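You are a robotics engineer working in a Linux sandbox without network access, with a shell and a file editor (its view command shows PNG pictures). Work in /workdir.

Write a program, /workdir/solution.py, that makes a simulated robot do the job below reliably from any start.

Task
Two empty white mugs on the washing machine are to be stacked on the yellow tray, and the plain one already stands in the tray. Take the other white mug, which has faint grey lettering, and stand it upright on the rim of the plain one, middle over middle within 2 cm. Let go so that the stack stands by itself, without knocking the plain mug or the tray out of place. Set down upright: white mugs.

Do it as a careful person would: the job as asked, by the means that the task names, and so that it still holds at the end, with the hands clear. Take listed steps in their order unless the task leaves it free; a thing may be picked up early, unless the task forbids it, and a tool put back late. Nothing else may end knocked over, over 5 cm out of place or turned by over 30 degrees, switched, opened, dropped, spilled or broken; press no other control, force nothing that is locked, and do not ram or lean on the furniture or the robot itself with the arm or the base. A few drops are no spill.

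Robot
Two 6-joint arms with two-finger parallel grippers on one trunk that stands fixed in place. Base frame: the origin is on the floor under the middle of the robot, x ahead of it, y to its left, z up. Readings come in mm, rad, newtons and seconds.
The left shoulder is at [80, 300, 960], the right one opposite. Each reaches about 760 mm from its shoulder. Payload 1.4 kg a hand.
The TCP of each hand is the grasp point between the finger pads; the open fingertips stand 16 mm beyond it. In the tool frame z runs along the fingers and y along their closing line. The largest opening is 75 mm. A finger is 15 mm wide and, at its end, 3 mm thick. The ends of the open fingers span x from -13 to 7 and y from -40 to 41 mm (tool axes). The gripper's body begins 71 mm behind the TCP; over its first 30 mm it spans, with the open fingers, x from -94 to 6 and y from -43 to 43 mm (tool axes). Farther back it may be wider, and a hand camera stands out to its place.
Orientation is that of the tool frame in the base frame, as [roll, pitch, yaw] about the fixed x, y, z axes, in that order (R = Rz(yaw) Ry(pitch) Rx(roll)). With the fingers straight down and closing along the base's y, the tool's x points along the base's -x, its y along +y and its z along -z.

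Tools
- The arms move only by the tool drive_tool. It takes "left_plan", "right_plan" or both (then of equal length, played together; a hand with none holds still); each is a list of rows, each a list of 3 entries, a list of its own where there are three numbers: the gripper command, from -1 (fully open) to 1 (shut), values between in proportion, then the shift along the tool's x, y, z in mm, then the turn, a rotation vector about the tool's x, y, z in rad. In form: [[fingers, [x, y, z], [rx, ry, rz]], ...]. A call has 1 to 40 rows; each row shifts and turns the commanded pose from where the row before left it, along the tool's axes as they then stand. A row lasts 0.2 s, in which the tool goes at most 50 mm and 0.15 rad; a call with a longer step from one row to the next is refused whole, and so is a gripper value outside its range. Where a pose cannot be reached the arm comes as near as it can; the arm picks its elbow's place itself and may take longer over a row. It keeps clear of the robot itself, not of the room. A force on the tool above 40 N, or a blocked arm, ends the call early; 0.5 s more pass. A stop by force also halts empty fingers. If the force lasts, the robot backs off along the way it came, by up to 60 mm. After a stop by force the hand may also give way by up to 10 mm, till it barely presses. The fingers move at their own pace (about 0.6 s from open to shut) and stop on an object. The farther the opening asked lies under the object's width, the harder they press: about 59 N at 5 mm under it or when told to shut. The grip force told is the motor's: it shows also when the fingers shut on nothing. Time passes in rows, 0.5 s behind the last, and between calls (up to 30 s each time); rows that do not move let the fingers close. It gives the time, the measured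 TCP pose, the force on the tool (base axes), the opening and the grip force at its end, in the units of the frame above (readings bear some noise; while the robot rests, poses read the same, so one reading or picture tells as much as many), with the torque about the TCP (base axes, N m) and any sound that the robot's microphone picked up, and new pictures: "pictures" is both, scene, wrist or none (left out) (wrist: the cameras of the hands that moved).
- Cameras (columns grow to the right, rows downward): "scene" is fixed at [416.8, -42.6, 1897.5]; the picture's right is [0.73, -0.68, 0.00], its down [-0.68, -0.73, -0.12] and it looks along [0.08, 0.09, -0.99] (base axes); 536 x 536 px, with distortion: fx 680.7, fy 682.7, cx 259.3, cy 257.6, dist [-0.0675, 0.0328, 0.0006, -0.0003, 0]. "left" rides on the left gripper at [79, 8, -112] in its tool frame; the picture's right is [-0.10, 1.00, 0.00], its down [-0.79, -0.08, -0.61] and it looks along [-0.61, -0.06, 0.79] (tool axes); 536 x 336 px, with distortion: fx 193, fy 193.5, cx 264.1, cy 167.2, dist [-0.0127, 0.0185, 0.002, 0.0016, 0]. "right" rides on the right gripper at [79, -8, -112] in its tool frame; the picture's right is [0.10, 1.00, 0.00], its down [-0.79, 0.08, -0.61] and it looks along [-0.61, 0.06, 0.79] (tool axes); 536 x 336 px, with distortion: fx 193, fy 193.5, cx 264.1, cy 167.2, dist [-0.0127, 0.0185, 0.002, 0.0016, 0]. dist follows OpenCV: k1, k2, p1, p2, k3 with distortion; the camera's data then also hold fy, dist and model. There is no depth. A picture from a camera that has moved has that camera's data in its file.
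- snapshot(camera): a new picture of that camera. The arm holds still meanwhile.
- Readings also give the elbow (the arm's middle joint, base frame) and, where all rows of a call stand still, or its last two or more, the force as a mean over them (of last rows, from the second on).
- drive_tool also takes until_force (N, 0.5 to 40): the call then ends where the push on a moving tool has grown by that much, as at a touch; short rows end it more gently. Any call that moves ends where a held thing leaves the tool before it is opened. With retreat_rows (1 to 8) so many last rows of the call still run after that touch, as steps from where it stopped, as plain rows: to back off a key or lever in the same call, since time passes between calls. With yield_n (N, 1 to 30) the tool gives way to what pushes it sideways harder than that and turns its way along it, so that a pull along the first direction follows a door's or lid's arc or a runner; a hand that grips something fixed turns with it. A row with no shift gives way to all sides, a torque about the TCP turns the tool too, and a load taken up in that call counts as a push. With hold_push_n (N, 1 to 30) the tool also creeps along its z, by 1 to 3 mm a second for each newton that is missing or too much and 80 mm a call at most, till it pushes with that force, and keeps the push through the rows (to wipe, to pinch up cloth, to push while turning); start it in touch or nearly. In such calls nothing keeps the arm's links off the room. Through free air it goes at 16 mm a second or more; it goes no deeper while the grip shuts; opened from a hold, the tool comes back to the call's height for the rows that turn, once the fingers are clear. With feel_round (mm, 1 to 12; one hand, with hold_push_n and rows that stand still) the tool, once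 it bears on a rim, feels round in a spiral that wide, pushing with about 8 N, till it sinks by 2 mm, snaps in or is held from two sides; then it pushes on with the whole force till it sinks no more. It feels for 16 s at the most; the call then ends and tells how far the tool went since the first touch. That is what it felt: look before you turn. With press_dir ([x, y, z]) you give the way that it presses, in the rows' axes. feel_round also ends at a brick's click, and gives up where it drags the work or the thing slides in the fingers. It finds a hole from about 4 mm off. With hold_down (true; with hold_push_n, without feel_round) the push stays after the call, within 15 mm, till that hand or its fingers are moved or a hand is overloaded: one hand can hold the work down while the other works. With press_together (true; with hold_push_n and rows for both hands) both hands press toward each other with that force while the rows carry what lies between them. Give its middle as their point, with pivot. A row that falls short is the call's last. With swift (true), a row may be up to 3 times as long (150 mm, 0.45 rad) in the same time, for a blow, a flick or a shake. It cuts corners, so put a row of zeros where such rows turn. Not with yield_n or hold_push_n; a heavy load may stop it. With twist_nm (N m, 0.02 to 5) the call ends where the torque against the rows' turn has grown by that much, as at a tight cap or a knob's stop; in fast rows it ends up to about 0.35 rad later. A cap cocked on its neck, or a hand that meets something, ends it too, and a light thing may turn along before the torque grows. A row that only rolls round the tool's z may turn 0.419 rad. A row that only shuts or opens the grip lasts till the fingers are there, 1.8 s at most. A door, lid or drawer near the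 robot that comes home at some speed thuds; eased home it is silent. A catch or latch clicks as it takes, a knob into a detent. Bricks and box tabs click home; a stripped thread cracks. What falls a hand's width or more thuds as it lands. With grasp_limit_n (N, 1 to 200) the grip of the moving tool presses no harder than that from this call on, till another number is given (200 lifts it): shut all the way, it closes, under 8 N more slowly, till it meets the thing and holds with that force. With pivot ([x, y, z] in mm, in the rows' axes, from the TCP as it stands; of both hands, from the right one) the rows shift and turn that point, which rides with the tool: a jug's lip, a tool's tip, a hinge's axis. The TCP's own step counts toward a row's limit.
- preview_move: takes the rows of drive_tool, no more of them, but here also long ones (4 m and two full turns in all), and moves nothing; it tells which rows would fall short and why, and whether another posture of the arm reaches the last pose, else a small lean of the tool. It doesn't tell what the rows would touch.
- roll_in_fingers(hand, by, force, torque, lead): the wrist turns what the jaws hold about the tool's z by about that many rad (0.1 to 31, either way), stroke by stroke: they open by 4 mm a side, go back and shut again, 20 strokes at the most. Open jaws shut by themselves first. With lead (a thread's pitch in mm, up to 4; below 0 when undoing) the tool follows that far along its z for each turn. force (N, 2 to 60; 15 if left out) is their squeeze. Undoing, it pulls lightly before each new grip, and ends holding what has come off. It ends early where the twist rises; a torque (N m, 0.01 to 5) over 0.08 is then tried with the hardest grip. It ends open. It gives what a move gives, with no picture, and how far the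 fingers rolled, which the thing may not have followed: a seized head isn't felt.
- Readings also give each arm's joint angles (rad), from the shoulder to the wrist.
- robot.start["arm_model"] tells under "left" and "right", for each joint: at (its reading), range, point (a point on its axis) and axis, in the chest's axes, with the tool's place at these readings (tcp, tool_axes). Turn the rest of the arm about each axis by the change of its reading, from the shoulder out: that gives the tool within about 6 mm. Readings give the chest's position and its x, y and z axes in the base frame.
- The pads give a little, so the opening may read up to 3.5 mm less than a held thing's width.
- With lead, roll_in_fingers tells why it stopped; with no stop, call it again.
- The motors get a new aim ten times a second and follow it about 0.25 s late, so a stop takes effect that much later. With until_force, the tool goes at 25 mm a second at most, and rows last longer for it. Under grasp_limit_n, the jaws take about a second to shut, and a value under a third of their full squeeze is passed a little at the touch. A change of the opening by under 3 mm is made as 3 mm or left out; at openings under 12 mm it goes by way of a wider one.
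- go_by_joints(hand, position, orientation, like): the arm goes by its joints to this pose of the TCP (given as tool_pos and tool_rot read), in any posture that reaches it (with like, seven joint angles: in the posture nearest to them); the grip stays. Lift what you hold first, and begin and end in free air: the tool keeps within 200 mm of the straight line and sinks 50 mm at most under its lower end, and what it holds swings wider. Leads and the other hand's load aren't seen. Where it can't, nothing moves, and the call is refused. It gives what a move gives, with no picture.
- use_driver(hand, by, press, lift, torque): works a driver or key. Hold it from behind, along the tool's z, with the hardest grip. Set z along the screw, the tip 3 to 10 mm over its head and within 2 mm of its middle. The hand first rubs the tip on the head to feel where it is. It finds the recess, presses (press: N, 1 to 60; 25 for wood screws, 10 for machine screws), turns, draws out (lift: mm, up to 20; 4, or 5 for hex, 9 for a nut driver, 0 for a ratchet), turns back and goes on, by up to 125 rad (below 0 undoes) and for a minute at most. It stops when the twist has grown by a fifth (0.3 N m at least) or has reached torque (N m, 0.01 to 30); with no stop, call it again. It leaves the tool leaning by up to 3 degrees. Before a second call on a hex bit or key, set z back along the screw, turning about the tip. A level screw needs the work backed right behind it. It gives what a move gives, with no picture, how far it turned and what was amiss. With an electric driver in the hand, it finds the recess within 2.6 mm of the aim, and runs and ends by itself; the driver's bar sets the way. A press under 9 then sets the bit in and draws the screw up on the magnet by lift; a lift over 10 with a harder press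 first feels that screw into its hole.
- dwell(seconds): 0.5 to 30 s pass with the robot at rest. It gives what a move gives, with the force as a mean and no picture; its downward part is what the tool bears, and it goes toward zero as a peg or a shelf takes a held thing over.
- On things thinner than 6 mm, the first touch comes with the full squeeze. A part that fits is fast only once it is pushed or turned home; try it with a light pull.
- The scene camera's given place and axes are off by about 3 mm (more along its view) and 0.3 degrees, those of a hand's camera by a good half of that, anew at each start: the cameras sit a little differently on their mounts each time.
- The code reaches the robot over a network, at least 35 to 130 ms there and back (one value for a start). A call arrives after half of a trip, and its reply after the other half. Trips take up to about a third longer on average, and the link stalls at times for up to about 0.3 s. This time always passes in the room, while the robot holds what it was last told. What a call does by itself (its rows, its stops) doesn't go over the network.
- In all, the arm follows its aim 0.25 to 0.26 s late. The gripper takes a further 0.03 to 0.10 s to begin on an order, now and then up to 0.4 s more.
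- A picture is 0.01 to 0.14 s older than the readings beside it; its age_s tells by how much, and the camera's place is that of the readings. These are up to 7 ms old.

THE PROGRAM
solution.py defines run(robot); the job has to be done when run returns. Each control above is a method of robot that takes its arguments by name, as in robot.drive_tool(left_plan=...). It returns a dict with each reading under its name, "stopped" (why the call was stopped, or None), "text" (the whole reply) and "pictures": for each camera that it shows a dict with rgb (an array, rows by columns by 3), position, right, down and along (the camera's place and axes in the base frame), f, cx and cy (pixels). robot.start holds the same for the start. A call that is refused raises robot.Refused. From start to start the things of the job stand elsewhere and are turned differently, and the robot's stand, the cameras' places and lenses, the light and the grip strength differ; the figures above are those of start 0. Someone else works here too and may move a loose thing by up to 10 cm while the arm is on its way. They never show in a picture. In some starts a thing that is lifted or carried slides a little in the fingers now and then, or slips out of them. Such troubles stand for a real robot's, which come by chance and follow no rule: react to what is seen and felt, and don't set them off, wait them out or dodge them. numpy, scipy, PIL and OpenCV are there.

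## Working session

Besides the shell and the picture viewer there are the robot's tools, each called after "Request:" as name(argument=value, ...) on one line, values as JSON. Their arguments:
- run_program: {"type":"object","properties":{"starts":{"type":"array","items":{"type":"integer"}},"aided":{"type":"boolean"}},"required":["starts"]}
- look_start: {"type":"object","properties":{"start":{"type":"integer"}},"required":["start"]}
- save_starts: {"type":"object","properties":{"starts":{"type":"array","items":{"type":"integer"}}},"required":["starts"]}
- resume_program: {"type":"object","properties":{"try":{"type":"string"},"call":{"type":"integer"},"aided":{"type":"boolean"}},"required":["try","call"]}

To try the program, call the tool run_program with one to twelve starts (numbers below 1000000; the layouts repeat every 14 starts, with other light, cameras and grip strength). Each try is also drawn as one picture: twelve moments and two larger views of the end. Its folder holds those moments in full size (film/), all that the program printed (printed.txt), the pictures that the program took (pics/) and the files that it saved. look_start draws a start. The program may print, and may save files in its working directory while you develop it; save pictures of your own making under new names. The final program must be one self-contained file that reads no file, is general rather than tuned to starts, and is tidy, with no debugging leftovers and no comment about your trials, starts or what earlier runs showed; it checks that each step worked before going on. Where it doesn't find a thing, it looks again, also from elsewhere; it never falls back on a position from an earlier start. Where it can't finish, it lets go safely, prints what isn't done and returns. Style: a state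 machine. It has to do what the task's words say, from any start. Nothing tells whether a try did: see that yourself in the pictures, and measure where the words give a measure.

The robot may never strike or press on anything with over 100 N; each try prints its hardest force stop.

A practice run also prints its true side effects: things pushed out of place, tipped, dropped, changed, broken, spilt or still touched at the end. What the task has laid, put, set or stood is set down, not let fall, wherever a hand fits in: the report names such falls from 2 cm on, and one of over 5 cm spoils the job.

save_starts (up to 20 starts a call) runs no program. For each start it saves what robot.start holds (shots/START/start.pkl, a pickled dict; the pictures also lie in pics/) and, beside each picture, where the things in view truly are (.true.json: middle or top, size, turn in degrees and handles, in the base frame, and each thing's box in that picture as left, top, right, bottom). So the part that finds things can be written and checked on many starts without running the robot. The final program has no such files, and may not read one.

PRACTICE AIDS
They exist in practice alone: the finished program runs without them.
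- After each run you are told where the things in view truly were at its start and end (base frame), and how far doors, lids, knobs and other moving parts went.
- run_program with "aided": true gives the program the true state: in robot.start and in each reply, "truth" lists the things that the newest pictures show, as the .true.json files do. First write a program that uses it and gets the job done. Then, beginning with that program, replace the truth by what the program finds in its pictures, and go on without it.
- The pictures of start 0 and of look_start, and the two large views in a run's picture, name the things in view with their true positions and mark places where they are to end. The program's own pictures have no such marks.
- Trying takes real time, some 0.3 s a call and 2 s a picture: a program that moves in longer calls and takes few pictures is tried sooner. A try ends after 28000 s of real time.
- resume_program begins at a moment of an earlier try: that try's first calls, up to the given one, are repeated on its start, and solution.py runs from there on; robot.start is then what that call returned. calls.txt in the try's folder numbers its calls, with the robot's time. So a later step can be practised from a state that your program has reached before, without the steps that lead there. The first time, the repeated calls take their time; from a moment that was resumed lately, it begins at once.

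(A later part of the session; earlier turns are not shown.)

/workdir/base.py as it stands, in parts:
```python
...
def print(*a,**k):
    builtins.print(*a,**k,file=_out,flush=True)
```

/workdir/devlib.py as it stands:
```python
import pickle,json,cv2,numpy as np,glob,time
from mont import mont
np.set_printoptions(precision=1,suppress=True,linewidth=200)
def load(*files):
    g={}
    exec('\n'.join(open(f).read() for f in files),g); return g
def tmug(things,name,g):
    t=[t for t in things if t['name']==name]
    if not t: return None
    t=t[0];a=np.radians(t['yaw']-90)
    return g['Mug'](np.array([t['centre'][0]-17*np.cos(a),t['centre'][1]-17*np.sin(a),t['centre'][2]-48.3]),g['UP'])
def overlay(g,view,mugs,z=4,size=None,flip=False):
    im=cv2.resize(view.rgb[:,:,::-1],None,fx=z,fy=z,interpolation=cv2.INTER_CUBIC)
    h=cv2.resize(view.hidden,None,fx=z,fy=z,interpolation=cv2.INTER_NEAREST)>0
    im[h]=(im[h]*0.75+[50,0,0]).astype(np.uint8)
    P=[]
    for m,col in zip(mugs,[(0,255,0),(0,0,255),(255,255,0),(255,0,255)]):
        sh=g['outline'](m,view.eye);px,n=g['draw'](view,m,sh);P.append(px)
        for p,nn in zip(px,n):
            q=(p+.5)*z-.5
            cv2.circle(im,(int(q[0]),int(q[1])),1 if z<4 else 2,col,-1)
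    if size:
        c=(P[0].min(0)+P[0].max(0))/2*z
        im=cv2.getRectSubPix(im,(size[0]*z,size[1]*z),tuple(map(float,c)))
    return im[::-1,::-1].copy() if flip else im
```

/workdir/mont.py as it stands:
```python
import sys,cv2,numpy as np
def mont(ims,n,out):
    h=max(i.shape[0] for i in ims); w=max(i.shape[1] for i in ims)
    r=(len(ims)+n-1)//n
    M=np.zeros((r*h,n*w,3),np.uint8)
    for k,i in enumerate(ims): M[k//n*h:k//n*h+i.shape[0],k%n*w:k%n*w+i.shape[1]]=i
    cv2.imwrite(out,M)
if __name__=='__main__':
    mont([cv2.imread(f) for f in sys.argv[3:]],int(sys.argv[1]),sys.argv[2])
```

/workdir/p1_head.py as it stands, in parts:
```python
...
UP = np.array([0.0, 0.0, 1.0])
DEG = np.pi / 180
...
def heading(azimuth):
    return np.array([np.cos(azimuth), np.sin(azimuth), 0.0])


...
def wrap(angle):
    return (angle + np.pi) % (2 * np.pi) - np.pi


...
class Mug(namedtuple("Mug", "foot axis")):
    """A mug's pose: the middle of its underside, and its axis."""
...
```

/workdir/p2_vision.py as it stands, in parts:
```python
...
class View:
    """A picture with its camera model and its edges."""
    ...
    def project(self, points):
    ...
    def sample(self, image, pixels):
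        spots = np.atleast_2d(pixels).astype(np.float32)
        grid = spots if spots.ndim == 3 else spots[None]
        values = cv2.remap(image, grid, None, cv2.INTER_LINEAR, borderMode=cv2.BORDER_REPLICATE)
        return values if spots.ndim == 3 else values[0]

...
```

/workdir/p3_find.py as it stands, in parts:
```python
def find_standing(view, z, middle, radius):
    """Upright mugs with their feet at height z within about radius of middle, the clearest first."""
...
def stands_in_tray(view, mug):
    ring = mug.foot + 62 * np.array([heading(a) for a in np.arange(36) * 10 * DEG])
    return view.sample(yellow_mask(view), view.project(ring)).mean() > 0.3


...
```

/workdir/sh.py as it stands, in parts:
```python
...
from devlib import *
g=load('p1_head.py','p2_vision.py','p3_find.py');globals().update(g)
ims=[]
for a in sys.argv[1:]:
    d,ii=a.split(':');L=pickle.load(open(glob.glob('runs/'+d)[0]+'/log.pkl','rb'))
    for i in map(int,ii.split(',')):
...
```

Request:
run_program(starts=[2,3,5,6,8], aided=true)

```text
start 2: the program crashed; ended at 42 s after 30 calls; force stops 0; side effects: none; picture: runs/007_start2/film.png
truly, at the start (base frame, mm): wrapped mug blank middle [562.0, -200.0, 898.0], turned 90.0 degrees; plain mug middle [517.0, 130.0, 902.0], turned 90.0 degrees; washing machine soap drawer middle [417.0, 236.0, 770.0], slid to 0.0 (shut 0.0, open 200.0); washing machine start button middle [334.0, -205.0, 760.0], slid to -0.0 (shut 0.0, open 2.0); finished work tray middle [500.0, 130.0, 865.0], turned -180.0 degrees; tumble dryer start button middle [314.0, 435.0, 760.0], slid to -0.0 (shut 0.0, open 2.0); washing machine power button middle [334.0, -100.0, 760.0], slid to -0.0 (shut 0.0, open 2.0); washing machine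 program dial middle [326.0, 55.0, 776.0], turned to -0.0 degrees (shut 0.0, open 315.0); fabric softener middle [710.0, 170.0, 981.0], turned -100.0 degrees; lint roller middle [470.0, 600.0, 876.0], turned 100.0 degrees; laundry detergent middle [690.0, -70.0, 991.0], turned -90.0 degrees; lid middle [710.0, 170.0, 1098.0], turned -100.0 degrees; lid middle [690.0, -70.0, 1116.0], turned -90.0 degrees
truly, at the end (base frame, mm): wrapped mug blank middle [554.0, -200.0, 898.0], turned 90.0 degrees; plain mug middle [517.0, 130.0, 902.0], turned 90.0 degrees; tumble dryer start button middle [314.0, 435.0, 760.0], slid to -0.0 (shut 0.0, open 2.0); washing machine soap drawer middle [417.0, 236.0, 770.0], slid to 0.0 (shut 0.0, open 200.0); washing machine start button middle [334.0, -205.0, 760.0], slid to -0.0 (shut 0.0, open 2.0); finished work tray middle [500.0, 130.0, 865.0], turned -180.0 degrees; washing machine program dial middle [326.0, 55.0, 776.0], turned to -0.0 degrees (shut 0.0, open 315.0); washing machine power button middle [334.0, -100.0, 760.0], slid to -0.0 (shut 0.0, open 2.0); lint roller middle [470.0, 600.0, 876.0], turned 100.0 degrees; fabric softener middle [710.0, 170.0, 981.0], turned -100.0 degrees
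truly, parts that move: washing machine soap drawer slides from 0 (shut) to 200 (open) mm: 0 at the start, 0 to 0 on the way, 0 at the end; washing machine start button slides from 0 (shut) to 2 (open) mm: -0 at the start, -0 to -0 on the way, -0 at the end; tumble dryer start button slides from 0 (shut) to 2 (open) mm: -0 at the start, -0 to -0 on the way, -0 at the end; washing machine power button slides from 0 (shut) to 2 (open) mm: -0 at the start, -0 to -0 on the way, -0 at the end; washing machine program dial turns from 0 (shut) to 315 (open) degrees: -0 at the start, -0 to -0 on the way, -0 at the end
Traceback (most recent call last):
  File "solution.py", line 883, in run
    _run(robot)
    ~~~~^^^^^^^
  File "solution.py", line 878, in run
    D().run()
    ~~~~~~~^^
  File "solution.py", line 856, in run
    a.move(a.pose.shifted(60*UP-20*heading(j.grip.pick)),a.rest.shifted(20*UP),a.rest)
    ~~~~~~^^^^^^^^^^^^^^^^^^^^^^^^^^^^^^^^^^^^^^^^^^^^^^^^^^^^^^^^^^^^^^^^^^^^^^^^^^^^
  File "solution.py", line 556, in move
    self.drive(*[self.aim_for(pose) for pose in poses], pace=pace)
    ~~~~~~~~~~^^^^^^^^^^^^^^^^^^^^^^^^^^^^^^^^^^^^^^^^^^^^^^^^^^^^
  File "solution.py", line 546, in drive
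    raise Halted(reply["stopped"] or "out of reach")
<run_path>.Halted: out of reach

start 3: the program ran to its end; ended at 192 s after 139 calls; force stops 0; side effects: none; picture: runs/007_start3/film.png
truly, at the start (base frame, mm): wrapped mug blank middle [591.0, -67.0, 898.0], turned 90.0 degrees; plain mug middle [567.0, 130.0, 902.0], turned 90.0 degrees; washing machine soap drawer middle [467.0, 236.0, 770.0], slid to 0.0 (shut 0.0, open 200.0); washing machine start button middle [384.0, -205.0, 760.0], slid to -0.0 (shut 0.0, open 2.0); tumble dryer start button middle [364.0, 435.0, 760.0], slid to -0.0 (shut 0.0, open 2.0); finished work tray middle [550.0, 130.0, 865.0], turned -180.0 degrees; washing machine power button middle [384.0, -100.0, 760.0], slid to -0.0 (shut 0.0, open 2.0); washing machine program dial middle [376.0, 55.0, 776.0], turned to -0.0 degrees (shut 0.0, open 315.0); tumble dryer power button middle [364.0, 540.0, 760.0], slid to -0.0 (shut 0.0, open 2.0); lint roller middle [520.0, 600.0, 876.0], turned 100.0 degrees; fabric softener middle [760.0, 170.0, 981.0], turned -100.0 degrees; laundry detergent middle [740.0, -70.0, 991.0], turned -90.0 degrees; lid middle [760.0, 170.0, 1098.0], turned -100.0 degrees
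truly, at the end (base frame, mm): wrapped mug blank middle [507.0, -105.0, 898.0], turned 88.0 degrees; plain mug middle [567.0, 130.0, 902.0], turned 90.0 degrees; tumble dryer start button middle [364.0, 435.0, 760.0], slid to -0.0 (shut 0.0, open 2.0); washing machine start button middle [384.0, -205.0, 760.0], slid to -0.0 (shut 0.0, open 2.0); washing machine soap drawer middle [467.0, 236.0, 770.0], slid to 0.0 (shut 0.0, open 200.0); tumble dryer power button middle [364.0, 540.0, 760.0], slid to -0.0 (shut 0.0, open 2.0); washing machine power button middle [384.0, -100.0, 760.0], slid to -0.0 (shut 0.0, open 2.0); finished work tray middle [550.0, 130.0, 865.0], turned -180.0 degrees; washing machine program dial middle [376.0, 55.0, 776.0], turned to -0.0 degrees (shut 0.0, open 315.0); lint roller middle [520.0, 600.0, 876.0], turned 100.0 degrees
truly, parts that move: washing machine soap drawer slides from 0 (shut) to 200 (open) mm: 0 at the start, 0 to 0 on the way, 0 at the end; washing machine start button slides from 0 (shut) to 2 (open) mm: -0 at the start, -0 to -0 on the way, -0 at the end; tumble dryer start button slides from 0 (shut) to 2 (open) mm: -0 at the start, -0 to -0 on the way, -0 at the end; washing machine power button slides from 0 (shut) to 2 (open) mm: -0 at the start, -0 to -0 on the way, -0 at the end; washing machine program dial turns from 0 (shut) to 315 (open) degrees: -0 at the start, -0 to -0 on the way, -0 at the end; tumble dryer power button slides from 0 (shut) to 2 (open) mm: -0 at the start, -0 to -0 on the way, -0 at the end

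start 5: the program crashed; ended at 92 s after 67 calls; force stops 0; side effects: none; picture: runs/007_start5/film.png
truly, at the start (base frame, mm): wrapped mug blank middle [480.0, -152.0, 898.0], turned 90.0 degrees; plain mug middle [517.0, 130.0, 902.0], turned 90.0 degrees; washing machine soap drawer middle [417.0, 236.0, 770.0], slid to 0.0 (shut 0.0, open 200.0); washing machine start button middle [334.0, -205.0, 760.0], slid to -0.0 (shut 0.0, open 2.0); finished work tray middle [500.0, 130.0, 865.0], turned -180.0 degrees; tumble dryer start button middle [314.0, 435.0, 760.0], slid to -0.0 (shut 0.0, open 2.0); washing machine power button middle [334.0, -100.0, 760.0], slid to -0.0 (shut 0.0, open 2.0); washing machine program dial middle [326.0, 55.0, 776.0], turned to -0.0 degrees (shut 0.0, open 315.0); lint roller middle [470.0, 600.0, 876.0], turned 100.0 degrees; fabric softener middle [710.0, 170.0, 981.0], turned -100.0 degrees; laundry detergent middle [690.0, -70.0, 991.0], turned -90.0 degrees; lid middle [710.0, 170.0, 1098.0], turned -100.0 degrees; lid middle [690.0, -70.0, 1116.0], turned -90.0 degrees
truly, at the end (base frame, mm): wrapped mug blank middle [479.0, -75.0, 898.0], turned 78.0 degrees; plain mug middle [517.0, 130.0, 902.0], turned 90.0 degrees; washing machine soap drawer middle [417.0, 236.0, 770.0], slid to 0.0 (shut 0.0, open 200.0); washing machine start button middle [334.0, -205.0, 760.0], slid to -0.0 (shut 0.0, open 2.0); finished work tray middle [500.0, 130.0, 865.0], turned -180.0 degrees; washing machine program dial middle [326.0, 55.0, 776.0], turned to -0.0 degrees (shut 0.0, open 315.0); washing machine power button middle [334.0, -100.0, 760.0], slid to -0.0 (shut 0.0, open 2.0); lint roller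 middle [470.0, 600.0, 876.0], turned 100.0 degrees; fabric softener middle [710.0, 170.0, 981.0], turned -100.0 degrees
truly, parts that move: washing machine soap drawer slides from 0 (shut) to 200 (open) mm: 0 at the start, 0 to 0 on the way, 0 at the end; washing machine start button slides from 0 (shut) to 2 (open) mm: -0 at the start, -0 to -0 on the way, -0 at the end; tumble dryer start button slides from 0 (shut) to 2 (open) mm: -0 at the start, -0 to -0 on the way, -0 at the end; washing machine power button slides from 0 (shut) to 2 (open) mm: -0 at the start, -0 to -0 on the way, -0 at the end; washing machine program dial turns from 0 (shut) to 315 (open) degrees: -0 at the start, -0 to -0 on the way, -0 at the end; tumble dryer program dial turns from 0 (shut) to 315 (open) degrees: -0 at the start, -0 to -0 on the way, -0 at the end
Traceback (most recent call last):
  File "solution.py", line 883, in run
    _run(robot)
    ~~~~^^^^^^^
  File "solution.py", line 878, in run
    D().run()
    ~~~~~~~^^
  File "solution.py", line 856, in run
    a.move(a.pose.shifted(60*UP-20*heading(j.grip.pick)),a.rest.shifted(20*UP),a.rest)
    ~~~~~~^^^^^^^^^^^^^^^^^^^^^^^^^^^^^^^^^^^^^^^^^^^^^^^^^^^^^^^^^^^^^^^^^^^^^^^^^^^^
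  File "solution.py", line 556, in move
    self.drive(*[self.aim_for(pose) for pose in poses], pace=pace)
    ~~~~~~~~~~^^^^^^^^^^^^^^^^^^^^^^^^^^^^^^^^^^^^^^^^^^^^^^^^^^^^
  File "solution.py", line 546, in drive
    raise Halted(reply["stopped"] or "out of reach")
<run_path>.Halted: out of reach

start 6: the program crashed; ended at 171 s after 126 calls; force stops 0; side effects: none; picture: runs/007_start6/film.png
truly, at the start (base frame, mm): wrapped mug blank middle [535.0, -192.0, 898.0], turned 90.0 degrees; plain mug middle [517.0, 130.0, 902.0], turned 90.0 degrees; washing machine soap drawer middle [417.0, 236.0, 770.0], slid to 0.0 (shut 0.0, open 200.0); washing machine start button middle [334.0, -205.0, 760.0], slid to -0.0 (shut 0.0, open 2.0); finished work tray middle [500.0, 130.0, 865.0], turned -180.0 degrees; tumble dryer start button middle [314.0, 435.0, 760.0], slid to -0.0 (shut 0.0, open 2.0); washing machine power button middle [334.0, -100.0, 760.0], slid to -0.0 (shut 0.0, open 2.0); washing machine program dial middle [326.0, 55.0, 776.0], turned to -0.0 degrees (shut 0.0, open 315.0); lint roller middle [470.0, 600.0, 876.0], turned 100.0 degrees; fabric softener middle [710.0, 170.0, 981.0], turned -100.0 degrees; laundry detergent middle [690.0, -70.0, 991.0], turned -90.0 degrees; lid middle [710.0, 170.0, 1098.0], turned -100.0 degrees; lid middle [690.0, -70.0, 1116.0], turned -90.0 degrees
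truly, at the end (base frame, mm): wrapped mug blank middle [531.0, -213.0, 898.0], turned 87.0 degrees; plain mug middle [517.0, 130.0, 902.0], turned 90.0 degrees; washing machine soap drawer middle [417.0, 236.0, 770.0], slid to 0.0 (shut 0.0, open 200.0); washing machine start button middle [334.0, -205.0, 760.0], slid to -0.0 (shut 0.0, open 2.0); finished work tray middle [500.0, 130.0, 865.0], turned -180.0 degrees; washing machine program dial middle [326.0, 55.0, 776.0], turned to -0.0 degrees (shut 0.0, open 315.0); washing machine power button middle [334.0, -100.0, 760.0], slid to -0.0 (shut 0.0, open 2.0); lint roller middle [470.0, 600.0, 876.0], turned 100.0 degrees; fabric softener middle [710.0, 170.0, 981.0], turned -100.0 degrees
truly, parts that move: washing machine soap drawer slides from 0 (shut) to 200 (open) mm: 0 at the start, 0 to 0 on the way, 0 at the end; washing machine start button slides from 0 (shut) to 2 (open) mm: -0 at the start, -0 to -0 on the way, -0 at the end; tumble dryer start button slides from 0 (shut) to 2 (open) mm: -0 at the start, -0 to -0 on the way, -0 at the end; washing machine power button slides from 0 (shut) to 2 (open) mm: -0 at the start, -0 to -0 on the way, -0 at the end; washing machine program dial turns from 0 (shut) to 315 (open) degrees: -0 at the start, -0 to -0 on the way, -0 at the end
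Traceback (most recent call last):
  File "solution.py", line 883, in run
    _run(robot)
    ~~~~^^^^^^^
  File "solution.py", line 878, in run
    D().run()
    ~~~~~~~^^
  File "solution.py", line 856, in run
    a.move(a.pose.shifted(60*UP-20*heading(j.grip.pick)),a.rest.shifted(20*UP),a.rest)
    ~~~~~~^^^^^^^^^^^^^^^^^^^^^^^^^^^^^^^^^^^^^^^^^^^^^^^^^^^^^^^^^^^^^^^^^^^^^^^^^^^^
  File "solution.py", line 556, in move
    self.drive(*[self.aim_for(pose) for pose in poses], pace=pace)
    ~~~~~~~~~~^^^^^^^^^^^^^^^^^^^^^^^^^^^^^^^^^^^^^^^^^^^^^^^^^^^^
  File "solution.py", line 546, in drive
    raise Halted(reply["stopped"] or "out of reach")
<run_path>.Halted: out of reach

start 8: the program ran to its end; ended at 221 s after 154 calls; force stops 0; side effects: none; picture: runs/007_start8/film.png
truly, at the start (base frame, mm): wrapped mug blank middle [546.0, -137.0, 898.0], turned 90.0 degrees; plain mug middle [567.0, 80.0, 902.0], turned 90.0 degrees; washing machine start button middle [384.0, -255.0, 760.0], slid to -0.0 (shut 0.0, open 2.0); tumble dryer start button middle [364.0, 385.0, 760.0], slid to -0.0 (shut 0.0, open 2.0); washing machine soap drawer middle [467.0, 186.0, 770.0], slid to 0.0 (shut 0.0, open 200.0); washing machine power button middle [384.0, -150.0, 760.0], slid to -0.0 (shut 0.0, open 2.0); tumble dryer power button middle [364.0, 490.0, 760.0], slid to -0.0 (shut 0.0, open 2.0); finished work tray middle [550.0, 80.0, 865.0], turned -180.0 degrees; lint roller middle [520.0, 550.0, 876.0], turned 100.0 degrees; washing machine program dial middle [376.0, 5.0, 776.0], turned to -0.0 degrees (shut 0.0, open 315.0); laundry detergent middle [740.0, -120.0, 991.0], turned -90.0 degrees; fabric softener middle [760.0, 120.0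, 981.0], turned -100.0 degrees
truly, at the end (base frame, mm): wrapped mug blank middle [574.0, -139.0, 898.0], turned 54.0 degrees; plain mug middle [567.0, 80.0, 902.0], turned 90.0 degrees; washing machine start button middle [384.0, -255.0, 760.0], slid to -0.0 (shut 0.0, open 2.0); tumble dryer start button middle [364.0, 385.0, 760.0], slid to -0.0 (shut 0.0, open 2.0); tumble dryer power button middle [364.0, 490.0, 760.0], slid to -0.0 (shut 0.0, open 2.0); washing machine power button middle [384.0, -150.0, 760.0], slid to -0.0 (shut 0.0, open 2.0); washing machine soap drawer middle [467.0, 186.0, 770.0], slid to 0.0 (shut 0.0, open 200.0); lint roller middle [520.0, 550.0, 876.0], turned 100.0 degrees; finished work tray middle [550.0, 80.0, 865.0], turned -180.0 degrees; washing machine program dial middle [376.0, 5.0, 776.0], turned to -0.0 degrees (shut 0.0, open 315.0)
truly, parts that move: washing machine start button slides from 0 (shut) to 2 (open) mm: -0 at the start, -0 to -0 on the way, -0 at the end; tumble dryer start button slides from 0 (shut) to 2 (open) mm: -0 at the start, -0 to -0 on the way, -0 at the end; washing machine soap drawer slides from 0 (shut) to 200 (open) mm: 0 at the start, 0 to 0 on the way, 0 at the end; washing machine power button slides from 0 (shut) to 2 (open) mm: -0 at the start, -0 to -0 on the way, -0 at the end; tumble dryer power button slides from 0 (shut) to 2 (open) mm: -0 at the start, -0 to -0 on the way, -0 at the end; washing machine program dial turns from 0 (shut) to 315 (open) degrees: -0 at the start, -0 to -0 on the way, -0 at the end
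```

```bash
cd /workdir; cat > rep.py <<'E'
import sys,re,glob
for d in sorted(glob.glob('runs/%s*'%sys.argv[1])):
    print(d);line=''
    for l in open(d+'/out.txt'):
        if l.startswith('TRIAL'):
            print(line);line=l.strip()[6:]+':'
        elif l.startswith('REP'):
            line+=' | '+re.sub(r'\s+',' ',l.strip()[4:].replace('rim','').replace('lean','').replace('True',''))[:70]
        elif 'out of reach' in l: line+=' !!'+l[l.find('row'):][:110].strip()+l[6:34]
    print(line)
E
python3 rep.py 007
```

```text
runs/007_start2

60 20: | open w 43.9 [-3.1 36.7 21.3] [0.2 0.3]  | shut w 4.0 [-4.3 34.5 22. ] [ 0.1 -3.2]  | lift w 4.0 [-4.1 34.7 22.1] [ 0.3 -3.1]  | moved w 4.0 [-4.7 34.4 22.7] [-0.4 -3.4] 
36 15: | halted row 3 steps farther than a row can; nothing moved !!row 3 (row 3: joint 4 at its end (1 is at the shoulder); short by 17.0 mm and 0.0 rad)']r 41.8 [ 291.6 -333.1 1035.6
runs/007_start3

60 20: | lost
36 15: | open w 44.0 [-8.6 36.1 14.5] [0.8 0.5]  | shut w 10.1 [-10.6 32.9 14.8] [ 0.2 -0. ]  | lift w 9.8 [-9.8 33.7 14.1] [-0.5 0.6]  | moved w 9.8 [-9.9 33.8 13.9] [-0.3 0.9] 
46 12: | open w 43.7 [-3.1 34.7 14.1] [-0.8 0.1]  | shut w 6.2 [-6.3 33.9 14.6] [-1.6 -0.4]  | lift w 6.2 [-6.3 34.4 14.3] [-1.1 0.1]  | moved w 6.2 [-3.5 35.7 13.9] [-1.2 0.3] 
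36 7: | open w 44.2 [-2.9 35.4 6.9] [1. 0.6]  | shut w 5.9 [-6.1 33.9 8.7] [-0.2 -1.3]  | lift w 5.9 [-5.6 33.9 9.2] [-0. -1.1]  | halted stopped in row 4 (right hand): the held thing left the tool; th
60 20: | open w 44.2 [-5. 35.5 18.9] [0.3 0.5]  | shut w 5.6 [-3.5 33.3 21.9] [-1. -4.]  | lift w 5.6 [-1.7 35.2 22. ] [ 0.2 -2.9]  | moved w 5.6 [-1.8 35.2 21.5] [ 0.4 -2.7] 
36 15: | open w 43.7 [-8.1 36. 14.2] [0.6 0.5]  | shut w 9.8 [-9.8 33.2 14.2] [ 0.2 -0.2]  | lift w 9.5 [-9.6 33.6 13.6] [-1.1 0.6]  | moved w 9.5 [-9.3 33.9 13. ] [-0.6 0.9] 
46 12: | open w 44.5 [-4.2 35.2 11.1] [0.1 0.1]  | shut w 6.2 [-3.5 35.1 11.3] [-0.2 0. ]  | lift w 6.2 [-4.2 35. 11.8] [-0.7 -0. ]  | moved w 5.6 [-0.9 37.6 10.9] [-2.9 0.4] 
36 7: | open w 43.7 [-2.3 35.5 6.2] [0.9 0.4]  | shut w 6.7 [-4. 35.4 6.6] [0.4 0.3]  | lift w 6.7 [-4.4 34.8 6.9] [0.1 0.4]  | moved w 6.7 [-3.8 35.4 5.8] [0.6 0.7] 
runs/007_start5

46 12: | open w 43.9 [-6. 34.8 13.3] [-0.9 -0.1]  | shut w 6.7 [-3.3 36.2 12.8] [-0.8 0.3]  | lift w 5.8 [-1.8 37. 11.9] [-4.8 0.4]  | moved w 5.8 [-1.6 36.8 11.4] [-4.8 0.4] 
36 7: | open w 43.7 [-3.7 38.1 5.7] [1.2 0.5]  | shut w 7.2 [-2.1 36.6 7.5] [ 0.3 -0.5]  | lift w 7.2 [-2.3 36.4 7.2] [ 0.6 -0.5]  | moved w 6.7 [-1.1 36.8 7.4] [-3.5 -1.8] 
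60 20: | open w 43.7 [-5.1 37.1 20.1] [0.2 0.4]  | shut w 5.5 [-2.1 35.6 22.3] [ 0. -2.7]  | lift w 4.8 [-2.6 35.6 20.9] [-1.9 -3. ]  | moved w 4.8 [-0.7 36.7 20.7] [-2.7 -3.4] 
36 15: | halted row 2 steps farther than a row can; nothing moved !!row 3 (row 3: joint 4 at its end (1 is at the shoulder); short by 11.0 mm and 0.0 rad)']r 92.2 [ 284.4 -334.7 1027.1
runs/007_start6

36 15: | open w 44.0 [-10. 35.4 15.9] [-0.2 0.2]  | shut w 9.6 [-9.8 31.9 16.8] [-0.4 -1.3]  | lift w 9.6 [-9.8 31.7 16.8] [-0.2 -1.3]  | moved w 9.6 [-9.9 31.8 16.6] [-0.4 -1.4] 
46 12: | open w 43.7 [-4.1 36.3 11.9] [-0.4 0.5]  | shut w 5.2 [-4.8 35. 12.9] [-0.7 -1.4]  | lift w 5.2 [-4.7 34.5 13.1] [-0.7 -1.5]  | moved w 5.2 [-5.9 34.1 13.4] [-1.3 -1.9] 
36 7: | open w 44.0 [-5.3 33.5 5.8] [-1.6 -1.2]  | shut w 5.5 [-4.2 34.7 5.2] [-2.6 -0.2]  | lift w 5.2 [-4.3 35.2 4.9] [-3. 0.4]  | moved w 5.2 [-4.6 34.8 5.3] [-3.1 0.4] 
60 20: | open w 44.4 [-4.9 36.7 19.3] [0.4 0.4]  | shut w 5.5 [-2.8 34.7 22.2] [ 0.3 -3. ]  | lift w 5.5 [-2.6 35. 22.1] [ 0.7 -2.9]  | moved w 5.5 [-2.4 34.9 22.2] [ 0.6 -2.9] 
36 15: | open w 43.7 [-8.1 35.7 17. ] [-0.2 0. ]  | shut w 10.4 [-11.2 31.8 17. ] [-0.6 -0.5]  | lift w 10.0 [-11. 32. 16.7] [-0.8 -0.1]  | moved w 10.0 [-11.1 32.2 16.8] [-0.8 -0.1] 
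46 12: | open w 44.0 [-4.1 36.3 11.8] [-0.6 -0.1]  | shut w 5.2 [-5.4 34.4 12.4] [-1.2 -0.9]  | lift w 5.2 [-5.4 34.8 12.1] [-1.1 -0.6]  | moved w 5.2 [-6.6 34.2 12.8] [-1.9 -1. ] 
36 7: | halted row 3 steps farther than a row can; nothing moved !!row 3 (row 3: joint 4 at its end (1 is at the shoulder); short by 15.0 mm and 0.0 rad)']r 170.8 [ 292.2 -332.8 1033.
runs/007_start8

36 7: | open w 43.9 [-2.8 36.2 6.4] [-0. 0.7]  | shut w 7.3 [-2.4 34.7 6.4] [0.7 0.3]  | lift w 7.3 [-2.3 34.7 6.4] [0.8 0.3]  | moved w 5.9 [ 0. 36.3 5.2] [-2.9 0.6] 
60 20: | open w 44.2 [-3.8 36.4 22.1] [-0.2 0.5]  | shut w 6.3 [ 0.5 35.4 24.1] [-0.2 -3.1]  | lift w 6.3 [ 0.3 35.5 23.8] [-0. -3.1]  | moved w 6.3 [ 0.4 35.1 24.1] [-0.1 -3.1] 
36 15: | open w 44.6 [-8.3 35.8 15.2] [0.7 0.3]  | shut w 11.2 [-8.7 32.8 16. ] [-0.1 -1.4]  | lift w 7.3 [-5. 35.6 15.3] [-7.1 -1.7]  | moved w 7.3 [-0.8 38.1 14.6] [-6. -1.1] 
46 12: | open w 44.2 [-3.9 36.8 13.8] [-0.7 -0.2]  | shut w 5.9 [-3.3 34.9 15.1] [-0.9 -2.3]  | lift w 5.9 [-3.4 34.8 14.9] [-1.1 -2.6]  | moved w 5.9 [ 0.6 35.5 14.3] [-0.7 -2.6] 
36 7: | open w 43.9 [-3.2 34.8 7.5] [-0.1 0.4]  | shut w 6.9 [-3.3 34.8 8.5] [-0.4 -1.4]  | lift w 6.9 [-3. 35.2 8.4] [-0.2 -1.3]  | moved w 6.9 [-3. 35.1 8.4] [-0. -1.3] 
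60 20: | open w 43.9 [-4.2 35.7 18.5] [0.1 0.3]  | shut w 4.6 [ 0.8 34.8 21.3] [-0.9 -4.7]  | lift w 4.6 [ 0.5 34.6 21.6] [-0.9 -4.8]  | moved w 4.6 [ 1.5 35.5 21.8] [-2.1 -5.2] 
36 15: | open w 43.6 [-7.9 35.9 13.9] [0.4 0.2]  | shut w 10.6 [-5.8 32.3 14.1] [0.6 0.2]  | lift w 10.6 [-5.9 32.5 14.2] [0.8 0.1]  | moved w 6.9 [-2.5 34.7 13. ] [-7.8 -0.8] 
46 12: | open w 43.9 [-2.4 35.1 11.5] [0.9 0.7]  | shut w 7.3 [-2.9 34.9 12.7] [0.6 0.1]  | lift w 7.3 [-3. 35.2 12.8] [0.7 0.2]  | moved w 6.9 [-3.1 34.8 13.1] [0.7 0. ] 
```

```bash
cd /workdir; ls runs; sed -n '/STATE straddle/,$p' runs/005_start2/out.txt | cut -c1-150 | grep -v '  held\|fit hand'
```

```text
002_start12
003_start3
004_start12
005_start2
005_start3
006_start3
006_start5
007_start2
007_start3
007_start5
007_start6
007_start8
STATE straddle
   mv r 11.2 [ 551.4 -235.8  954.6] lag [2.4 2.4 1.1] [ 0.5 -0.4  0.1] F [-4.3 -0.3 -0.5] w 43.9 slack 155  
   pic 2 right  wrapp [545 -200 850] yaw 0 tilt 0 plain [500 130 854] yaw 0 tilt 0
   mv r 13.3 [ 563.6 -231.6  936.4] lag [ 0.1  2.5 -6.5] [ 0.2  0.3 -0.1] F [-0.3 -0.8  1.8] w 43.9 slack 160  
   pic 3 right  wrapp [545 -200 850] yaw 0 tilt 0 plain [500 130 854] yaw 0 tilt 0
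   mv r 15.1 [ 563.8 -229.8  919.7] lag [ 0.1  0.9 -5.3] [-0.   0.2  0. ] F [-0.9 -0.5  1.1] w 43.9 slack 164  
   pic 4 right  wrapp [545 -200 850] yaw 0 tilt 0 plain [500 130 854] yaw 0 tilt 0
   straddle miss [-1.4  1.8  1. ] [ 0.9 -0.2 -0.1]
   bias [ 3.7 -8.5  7.9] [ 4.7 -2.4]
STATE pinch
   mv r 17.3 [ 565.6 -229.7  921. ] lag [-1.7  1.  -6.6] [ 0.2  0.9 -0. ] F [-1.6 -0.6  0.6] w 9.8 slack 164  
   pic 5 right  wrapp [544 -203 851] yaw 4 tilt 1 plain [500 130 854] yaw 0 tilt 0
STATE lift
   mv r 19.7 [ 563.8 -230.4  949.7] lag [11.1  1.5 30.7] [ 0.2 -5.1  0.2] F [-1.6  0.2 -6.2] w 9.8 slack 141  
   pic 6 right  wrapp [541 -203 878] yaw 4 tilt 2 plain [500 130 854] yaw 0 tilt 0
STATE carry
   mv r 23.9 [ 545.2   10.5 1070.3] lag [ 9.7  1.3 23.8] [ 0.2 -4.6  0.5] F [-6.7  0.1 -5.7] w 9.8 slack 45  
   pic 7 right  wrapp [517 32 995] yaw 28 tilt 5 plain [500 130 854] yaw 0 tilt 0
   pic 8 scene  wrapp [517 32 995] yaw 28 tilt 5 plain [500 130 854] yaw 0 tilt 0
   fit plain [497.  125.6 854. ] d [-0. -0.  0.] lean [-0.  0.] match 0.85 seen 1.00
STATE align
   mv r 27.3 [ 524.6  118.4 1055.2] lag [ 8.4  1.2 24.1] [ 0.4 -4.9 -0.3] F [-9.8 -0.2 -6.5] w 9.8 slack 15  
   pic 9 right  wrapp [495 141 978] yaw 29 tilt 5 plain [500 130 854] yaw 0 tilt 0
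   pic 10 scene  wrapp [495 141 978] yaw 29 tilt 5 plain [500 130 854] yaw 0 tilt 0
   fit above [493.6 133.8 980.6] d [-4.1  7.9 -0. ] lean [-4.4  1.7] match 0.67 seen 0.50
   fit below [497.3 126.  854. ] d [ 0.3  0.5 -0. ] lean [-0.  0.] match 0.53 seen 0.22
   align [-3.4  8.2 29.6] [-4.4  1.7]
   mv r 29.5 [ 533.3  108.2 1046.1] lag [ 8.3  0.1 18.5] [ 0.6 -4.2 -0.2] F [-3.7 -0.2 -1. ] w 9.8 slack 15  
   pic 11 right  wrapp [500 134 971] yaw 28 tilt 1 plain [500 130 854] yaw 0 tilt 0
   pic 12 scene  wrapp [500 134 971] yaw 28 tilt 1 plain [500 130 854] yaw 0 tilt 0
   fit above [495.8 128.3 974. ] d [-1.3  1.3 -0.1] lean [-1.  -0.1] match 0.71 seen 0.49
   fit below [497.  125.7 854. ] d [0.1 0.2 0. ] lean [-0.  0.] match 0.68 seen 0.25
   align [-1.2  2.8 23. ] [-1.  -0.1]
   mv r 31.5 [ 536.6  105.4 1027.7] lag [ 7.9  0.8 23.3] [ 0.6 -4.2 -0.2] F [5.8 0.  0.8] w 9.8 slack 18  
   pic 13 right  wrapp [503 131 952] yaw 29 tilt 0 plain [500 130 854] yaw 0 tilt 0
   pic 14 scene  wrapp [503 131 952] yaw 29 tilt 0 plain [500 130 854] yaw 0 tilt 0
   fit above [494.7 123.9 956.3] d [-3.2 -1.4  0. ] lean [1.5 0.7] match 0.70 seen 0.49
   fit below [497.3 125.8 854. ] d [0.3 0.3 0. ] lean [-0.  0.] match 0.68 seen 0.20
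   align [-2.3 -1.7  5.3] [1.5 0.7]
   mv r 33.5 [ 538.7  105.9 1028.1] lag [ 6.6  2.2 26.4] [ 0.3 -4.5  0. ] F [-2.2  0.3 -3.2] w 9.8 slack 22  
   pic 15 right  wrapp [506 132 953] yaw 28 tilt 2 plain [500 130 854] yaw 0 tilt 0
   pic 16 scene  wrapp [506 132 953] yaw 28 tilt 2 plain [500 130 854] yaw 0 tilt 0
   fit above [502.3 128.4 956.4] d [ 4.3  2.2 -0. ] lean [-1.5 -1.6] match 0.69 seen 0.48
   fit below [497.3 126.  854. ] d [0.3 0.4 0. ] lean [-0.  0.] match 0.69 seen 0.22
   align [5.3 2.8 5.4] [-1.5 -1.6]
   mv r 35.5 [ 533.6  103.3 1036.8] lag [ 9.5  2.5 19.8] [ 0.2 -4.   0.2] F [-7.9  0.  -5.7] w 9.8 slack 15  
   pic 17 right  wrapp [501 127 961] yaw 28 tilt 0 plain [500 130 854] yaw 0 tilt 0
   pic 18 scene  wrapp [501 127 961] yaw 28 tilt 0 plain [500 130 854] yaw 0 tilt 0
   fit above [496.4 122.  965.2] d [ 0.4 -1.2 -0.1] lean [-0.3 -0. ] match 0.74 seen 0.47
   fit below [497.1 125.6 854. ] d [0.2 0.  0. ] lean [-0.  0.] match 0.68 seen 0.22
   align [-0.6 -3.5 14.2] [-0.3 -0. ]
   mv r 37.5 [ 534.6  106.9 1028.3] lag [ 9.6  2.5 21.9] [ 0.2 -4.5  0.1] F [-10.5  -0.5  -6.2] w 9.8 slack 14  
   pic 19 right  wrapp [502 130 952] yaw 28 tilt 1 plain [500 130 854] yaw 0 tilt 0
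   pic 20 scene  wrapp [502 130 952] yaw 28 tilt 1 plain [500 130 854] yaw 0 tilt 0
   fit above [493.7 122.6 957.1] d [-2.7 -2.7  0. ] lean [2.1 0.9] match 0.68 seen 0.48
   fit below [497.2 125.5 854. ] d [ 0.2 -0.1  0. ] lean [-0.  0.] match 0.69 seen 0.20
   align [-3.3 -3.   6.1] [2.1 0.9]
STATE lower
   mv r 39.8 [ 539.1  111.  1028.3] lag [ 4.9  3.3 16.8] [-0.  -3.3  0.1] F [ 6.7 -0.3  2. ] w 9.8 slack 24  
   mv r 41.8 [ 537.7  110.3 1027.5] lag [-4.6  2.9 -7.4] [0.4 1.4 0.2] F [ 5.8 -0.8  2.8] w 9.8 slack 30  
   seat [2.7 1.8 4.3] [ 1.1 -1.6 -0.2]
   pic 21 right  wrapp [508 135 953] yaw 28 tilt 4 plain [500 130 854] yaw 0 tilt 0
   pic 22 scene  wrapp [508 135 953] yaw 28 tilt 4 plain [500 130 854] yaw 0 tilt 0
STATE release
   mv r 44.2 [ 538.2  110.  1027.9] lag [-4.8  3.4 -7.8] [0.5 1.5 0.3] F [ 4.  -1.   2.6] w 43.6 slack 30  
   pic 23 right  wrapp [510 137 951] yaw 26 tilt 0 plain [500 130 854] yaw 0 tilt 0
   mv r 47.0 [ 499.    77.2 1093.1] lag [-3.7  2.9  2. ] [0.3 0.1 0.2] F [ 8.9 -1.3  3.5] w 43.6 slack 30  
   pic 24 right  wrapp [510 137 951] yaw 26 tilt 0 plain [500 130 854] yaw 0 tilt 0
STATE finish
   mv r 50.2 [ 360.  -202.1 1100.1] lag [-98.7 -98.8   1.8] [ -1.3  18.  -10.8] F [-0.2  0.1 -1.2] w 43.6 slack 53  ['right hand out of reach, approac
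   pic 25 scene  wrapp [510 137 951] yaw 26 tilt 0 plain [500 130 854] yaw 0 tilt 0
   fit top [505.9 132.1 951. ] d [ 8.9  6.6 -0. ] lean [0.  0.3] match 0.77 seen 1.00
   fit below [497.  125.3 854. ] d [ 0.1 -0.2  0. ] lean [0. 0.] match 0.83 seen 0.44
```

```bash
cd /workdir; python3 - <<'E'
from devlib import *
g=load('p1_head.py');
for s in range(14):
    d=pickle.load(open(f'shots/{s}/start.pkl','rb'));T=json.load(open(f'shots/{s}/pics/000_scene.true.json'))['things']
    m=tmug(T,'wrapped mug blank',g).foot;p=tmug(T,'plain mug',g).foot
    print(s,p[:2],m[:2],(m-p)[:2],np.array(d['pictures']['scene']['position']))
E
```

```text
0 [600. 130.] [565. -97.] [ -35. -227.] [ 416.8  -42.6 1897.5]
1 [500.  80.] [ 467. -225.] [ -33. -305.] [  77.7  -84.6 1829.6]
2 [500. 130.] [ 545. -200.] [  45. -330.] [ 144.5 -106.8 1830. ]
3 [550. 130.] [574. -67.] [  24. -197.] [ 285.4   89.5 1868.6]
4 [500. 130.] [ 382. -141.] [-118. -271.] [ 254.9  -30.7 1882.7]
5 [500. 130.] [ 463. -152.] [ -37. -282.] [ 266.8   -5.3 1878. ]
6 [500. 130.] [ 518. -192.] [  18. -322.] [ 141.8  137.7 1827.6]
7 [500.  80.] [ 363. -169.] [-137. -249.] [ 167.1  112.8 1863.1]
8 [550.  80.] [ 529. -137.] [ -21. -217.] [ 378.2   12.5 1890.4]
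9 [500. 130.] [525. -67.] [  25. -197.] [ 272.4  111.  1864.6]
10 [550.  80.] [ 448.  -190.3] [-102.  -270.3] [ 136.2  113.2 1829.1]
11 [600. 180.] [555. -87.] [ -45. -267.] [ 270.9  153.9 1855.6]
12 [500. 130.] [491. -48.] [  -9. -178.] [ 218.4  -48.6 1863.9]
13 [500.  80.] [ 402. -178.] [ -98. -258.] [ 202.3   34.4 1872.5]
```

```bash
cd /workdir; cat > t6.py <<'E'
from devlib import *
g=load('p1_head.py','p2_vision.py','p3_find.py');globals().update(g)
C=[]
for s in range(20):
    d=pickle.load(open(f'shots/{s}/start.pkl','rb'));T=json.load(open(f'shots/{s}/pics/000_scene.true.json'))['things']
    v=View(d['pictures']['scene'])
    F=find_standing(v,850,np.array([520,0,0]),420)
    for f in F[:2]: C.append((s,d['pictures']['scene'],tuple(f.mug),0,bool(stands_in_tray(v,f.mug))))
for d in sorted(glob.glob('runs/00[67]*')):
    for e in pickle.load(open(d+'/log.pkl','rb')):
        if e['cam']=='scene':
            v=View(e['pic']);t=[t for t in e['truth'] if 'wrapped' in t['name']]
            F=[f for f in find_standing(v,850,np.array([520,0,0]),420)[:2] if not stands_in_tray(v,f.mug)]
            if t and F and abs(t[0]['yaw']-90)>8: C.append((d[5:],e['pic'],tuple(F[0].mug),t[0]['yaw']-90,False))
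pickle.dump(C,open('handles.pkl','wb'));print(len(C))
ims=[]
for s,p,m,h,tr in C[:40]:
    if tr: continue
    v=View(p);m=Mug(*m);c=v.project(m.foot+50*UP)
    im=cv2.resize(cv2.getRectSubPix(v.rgb[:,:,::-1].copy(),(130,130),tuple(map(float,c))),None,fx=2,fy=2,interpolation=cv2.INTER_CUBIC)
    cv2.putText(im,str(s),(5,20),0,.6,(0,255,0),2);ims.append(im)
mont(ims,5,'m1.png')
E
python3 t6.py
```

```text
51
```

View /workdir/m1.png

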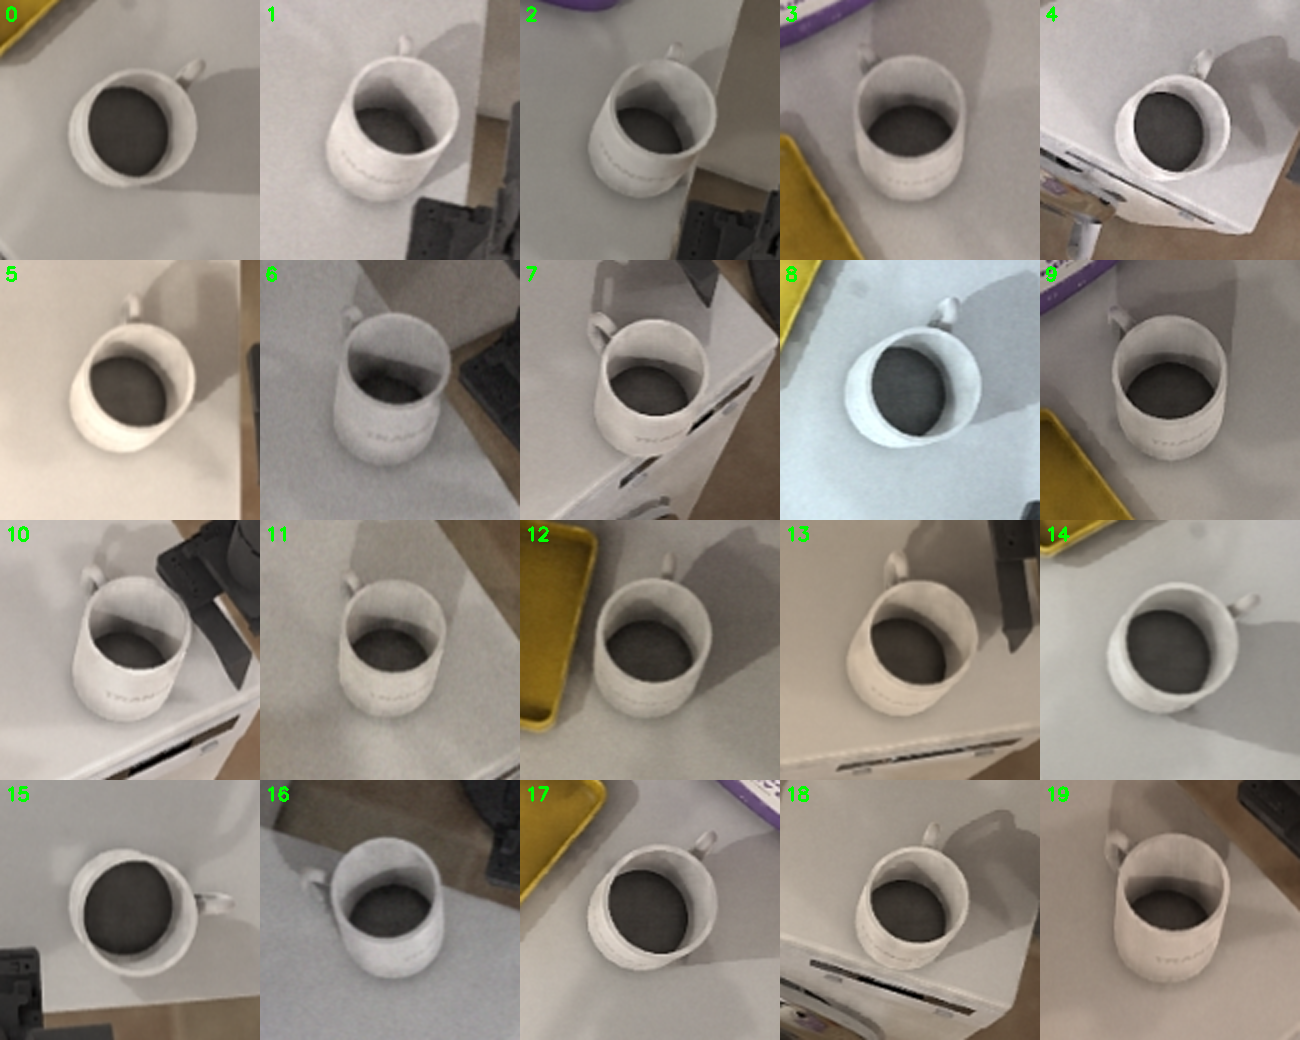

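```bash
cd /workdir; cat > t7.py <<'E'
from devlib import *
g=load('p1_head.py','p2_vision.py','p3_find.py');globals().update(g)
C=pickle.load(open('handles.pkl','rb'))
V=[(s,View(p),Mug(*m),h,tr) for s,p,m,h,tr in C]
def hd(view,mug,r0=60,z0=72,side=10,tip=84,root=46,cap=.08,wr=1):
    az=np.arange(120)*3*DEG
    out=np.array([heading(a) for a in az]);across=np.cross(UP,out)
    def light(r,z,s=0):
        return np.log(view.sample(view.light,view.project(mug.foot+r*out+z*UP+s*across))+.05)
    sc=0
    for r,z in ((r0,z0+4),(r0+4,z0),(r0+8,z0-6)):
        c=np.max([light(r,z,s) for s in(-2,0,2)],axis=0)
        d=np.array([c-light(r,z,side),c-light(r,z,-side),c-light(tip,z0-6),c-light(root,z0+8)])
        sc=sc+np.sort(np.clip(d,-cap,cap),axis=0).T@np.array([2,1,.5,.25])
    return az,sc
def ev(f,pr=False,**k):
    M=[]
    for s,v,m,h,tr in V:
        az,sc=f(v,m,**k);e=np.abs(wrap(az-h*DEG))
        good=sc[e<14*DEG].max();bad=sc[e>25*DEG].max();M.append((good-bad,good,bad,s,tr,np.degrees(wrap(az[np.argmax(sc)]-h*DEG))))
    M.sort(key=lambda x:x[0])
    return ' '.join('%s%s:%.2f/%.2f'%(m[3],'T'*m[4],m[1],m[2]) for m in M[:6]),'maxerr %.0f'%max(abs(m[5]) for m in M)
if __name__=='__main__':
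    for k in [{},dict(r0=56),dict(r0=64),dict(z0=66),dict(z0=78),dict(side=8),dict(side=13),dict(tip=80),dict(tip=90),dict(root=50),dict(cap=.05),dict(cap=.15)]:
        print(k,*ev(hd,**k))
E
python3 t7.py
```

```text
{} 4T:-0.37/0.65 19T:-0.31/0.47 12T:0.14/0.86 007_start5:-0.13/0.28 6:0.08/0.44 6T:0.60/0.90 maxerr 159
{'r0': 56} 19T:-0.29/0.51 4T:0.03/0.82 007_start5:-0.15/0.31 12T:0.47/0.90 2T:0.24/0.67 6:0.14/0.53 maxerr 159
{'r0': 64} 19T:-0.37/0.64 6T:0.15/0.90 1:-0.06/0.66 4T:-0.28/0.41 2:-0.39/0.25 12T:0.14/0.68 maxerr 159
{'z0': 66} 4T:-0.28/0.78 3T:-0.06/0.65 19T:-0.26/0.42 12T:0.26/0.90 9T:-0.03/0.51 007_start5:-0.23/0.30 maxerr 159
{'z0': 78} 4T:0.15/0.77 11:0.10/0.66 6:0.11/0.51 007_start5:-0.06/0.27 12T:0.58/0.90 19T:0.16/0.38 maxerr 162
{'side': 8} 4T:-0.38/0.57 19T:-0.32/0.46 12T:0.12/0.82 007_start5:-0.16/0.23 6:0.07/0.43 1T:-0.06/0.26 maxerr 159
{'side': 13} 4T:-0.33/0.78 19T:-0.31/0.57 12T:0.15/0.90 6:0.09/0.52 007_start5:-0.07/0.32 11T:0.14/0.51 maxerr 159
{'tip': 80} 4T:-0.36/0.83 19T:-0.23/0.47 12T:0.20/0.86 007_start5:-0.11/0.28 6:0.09/0.44 6T:0.60/0.90 maxerr 159
{'tip': 90} 4T:-0.29/0.61 19T:-0.35/0.47 12T:0.15/0.86 007_start5:-0.14/0.28 6:0.10/0.44 11:0.28/0.61 maxerr 159
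{'root': 50} 4T:0.22/0.83 16T:0.35/0.74 007_start5:-0.13/0.25 12T:0.65/0.86 5T:0.83/0.90 19T:0.38/0.45 maxerr 138
{'cap': 0.05} 4T:-0.26/0.49 19T:-0.20/0.30 12T:0.08/0.56 007_start5:-0.14/0.22 11T:0.03/0.38 2T:0.29/0.55 maxerr 159
{'cap': 0.15} 19T:-0.46/0.65 4T:-0.32/0.74 12T:0.28/1.28 6T:0.96/1.54 6:0.11/0.69 007_start5:-0.07/0.37 maxerr 159
```

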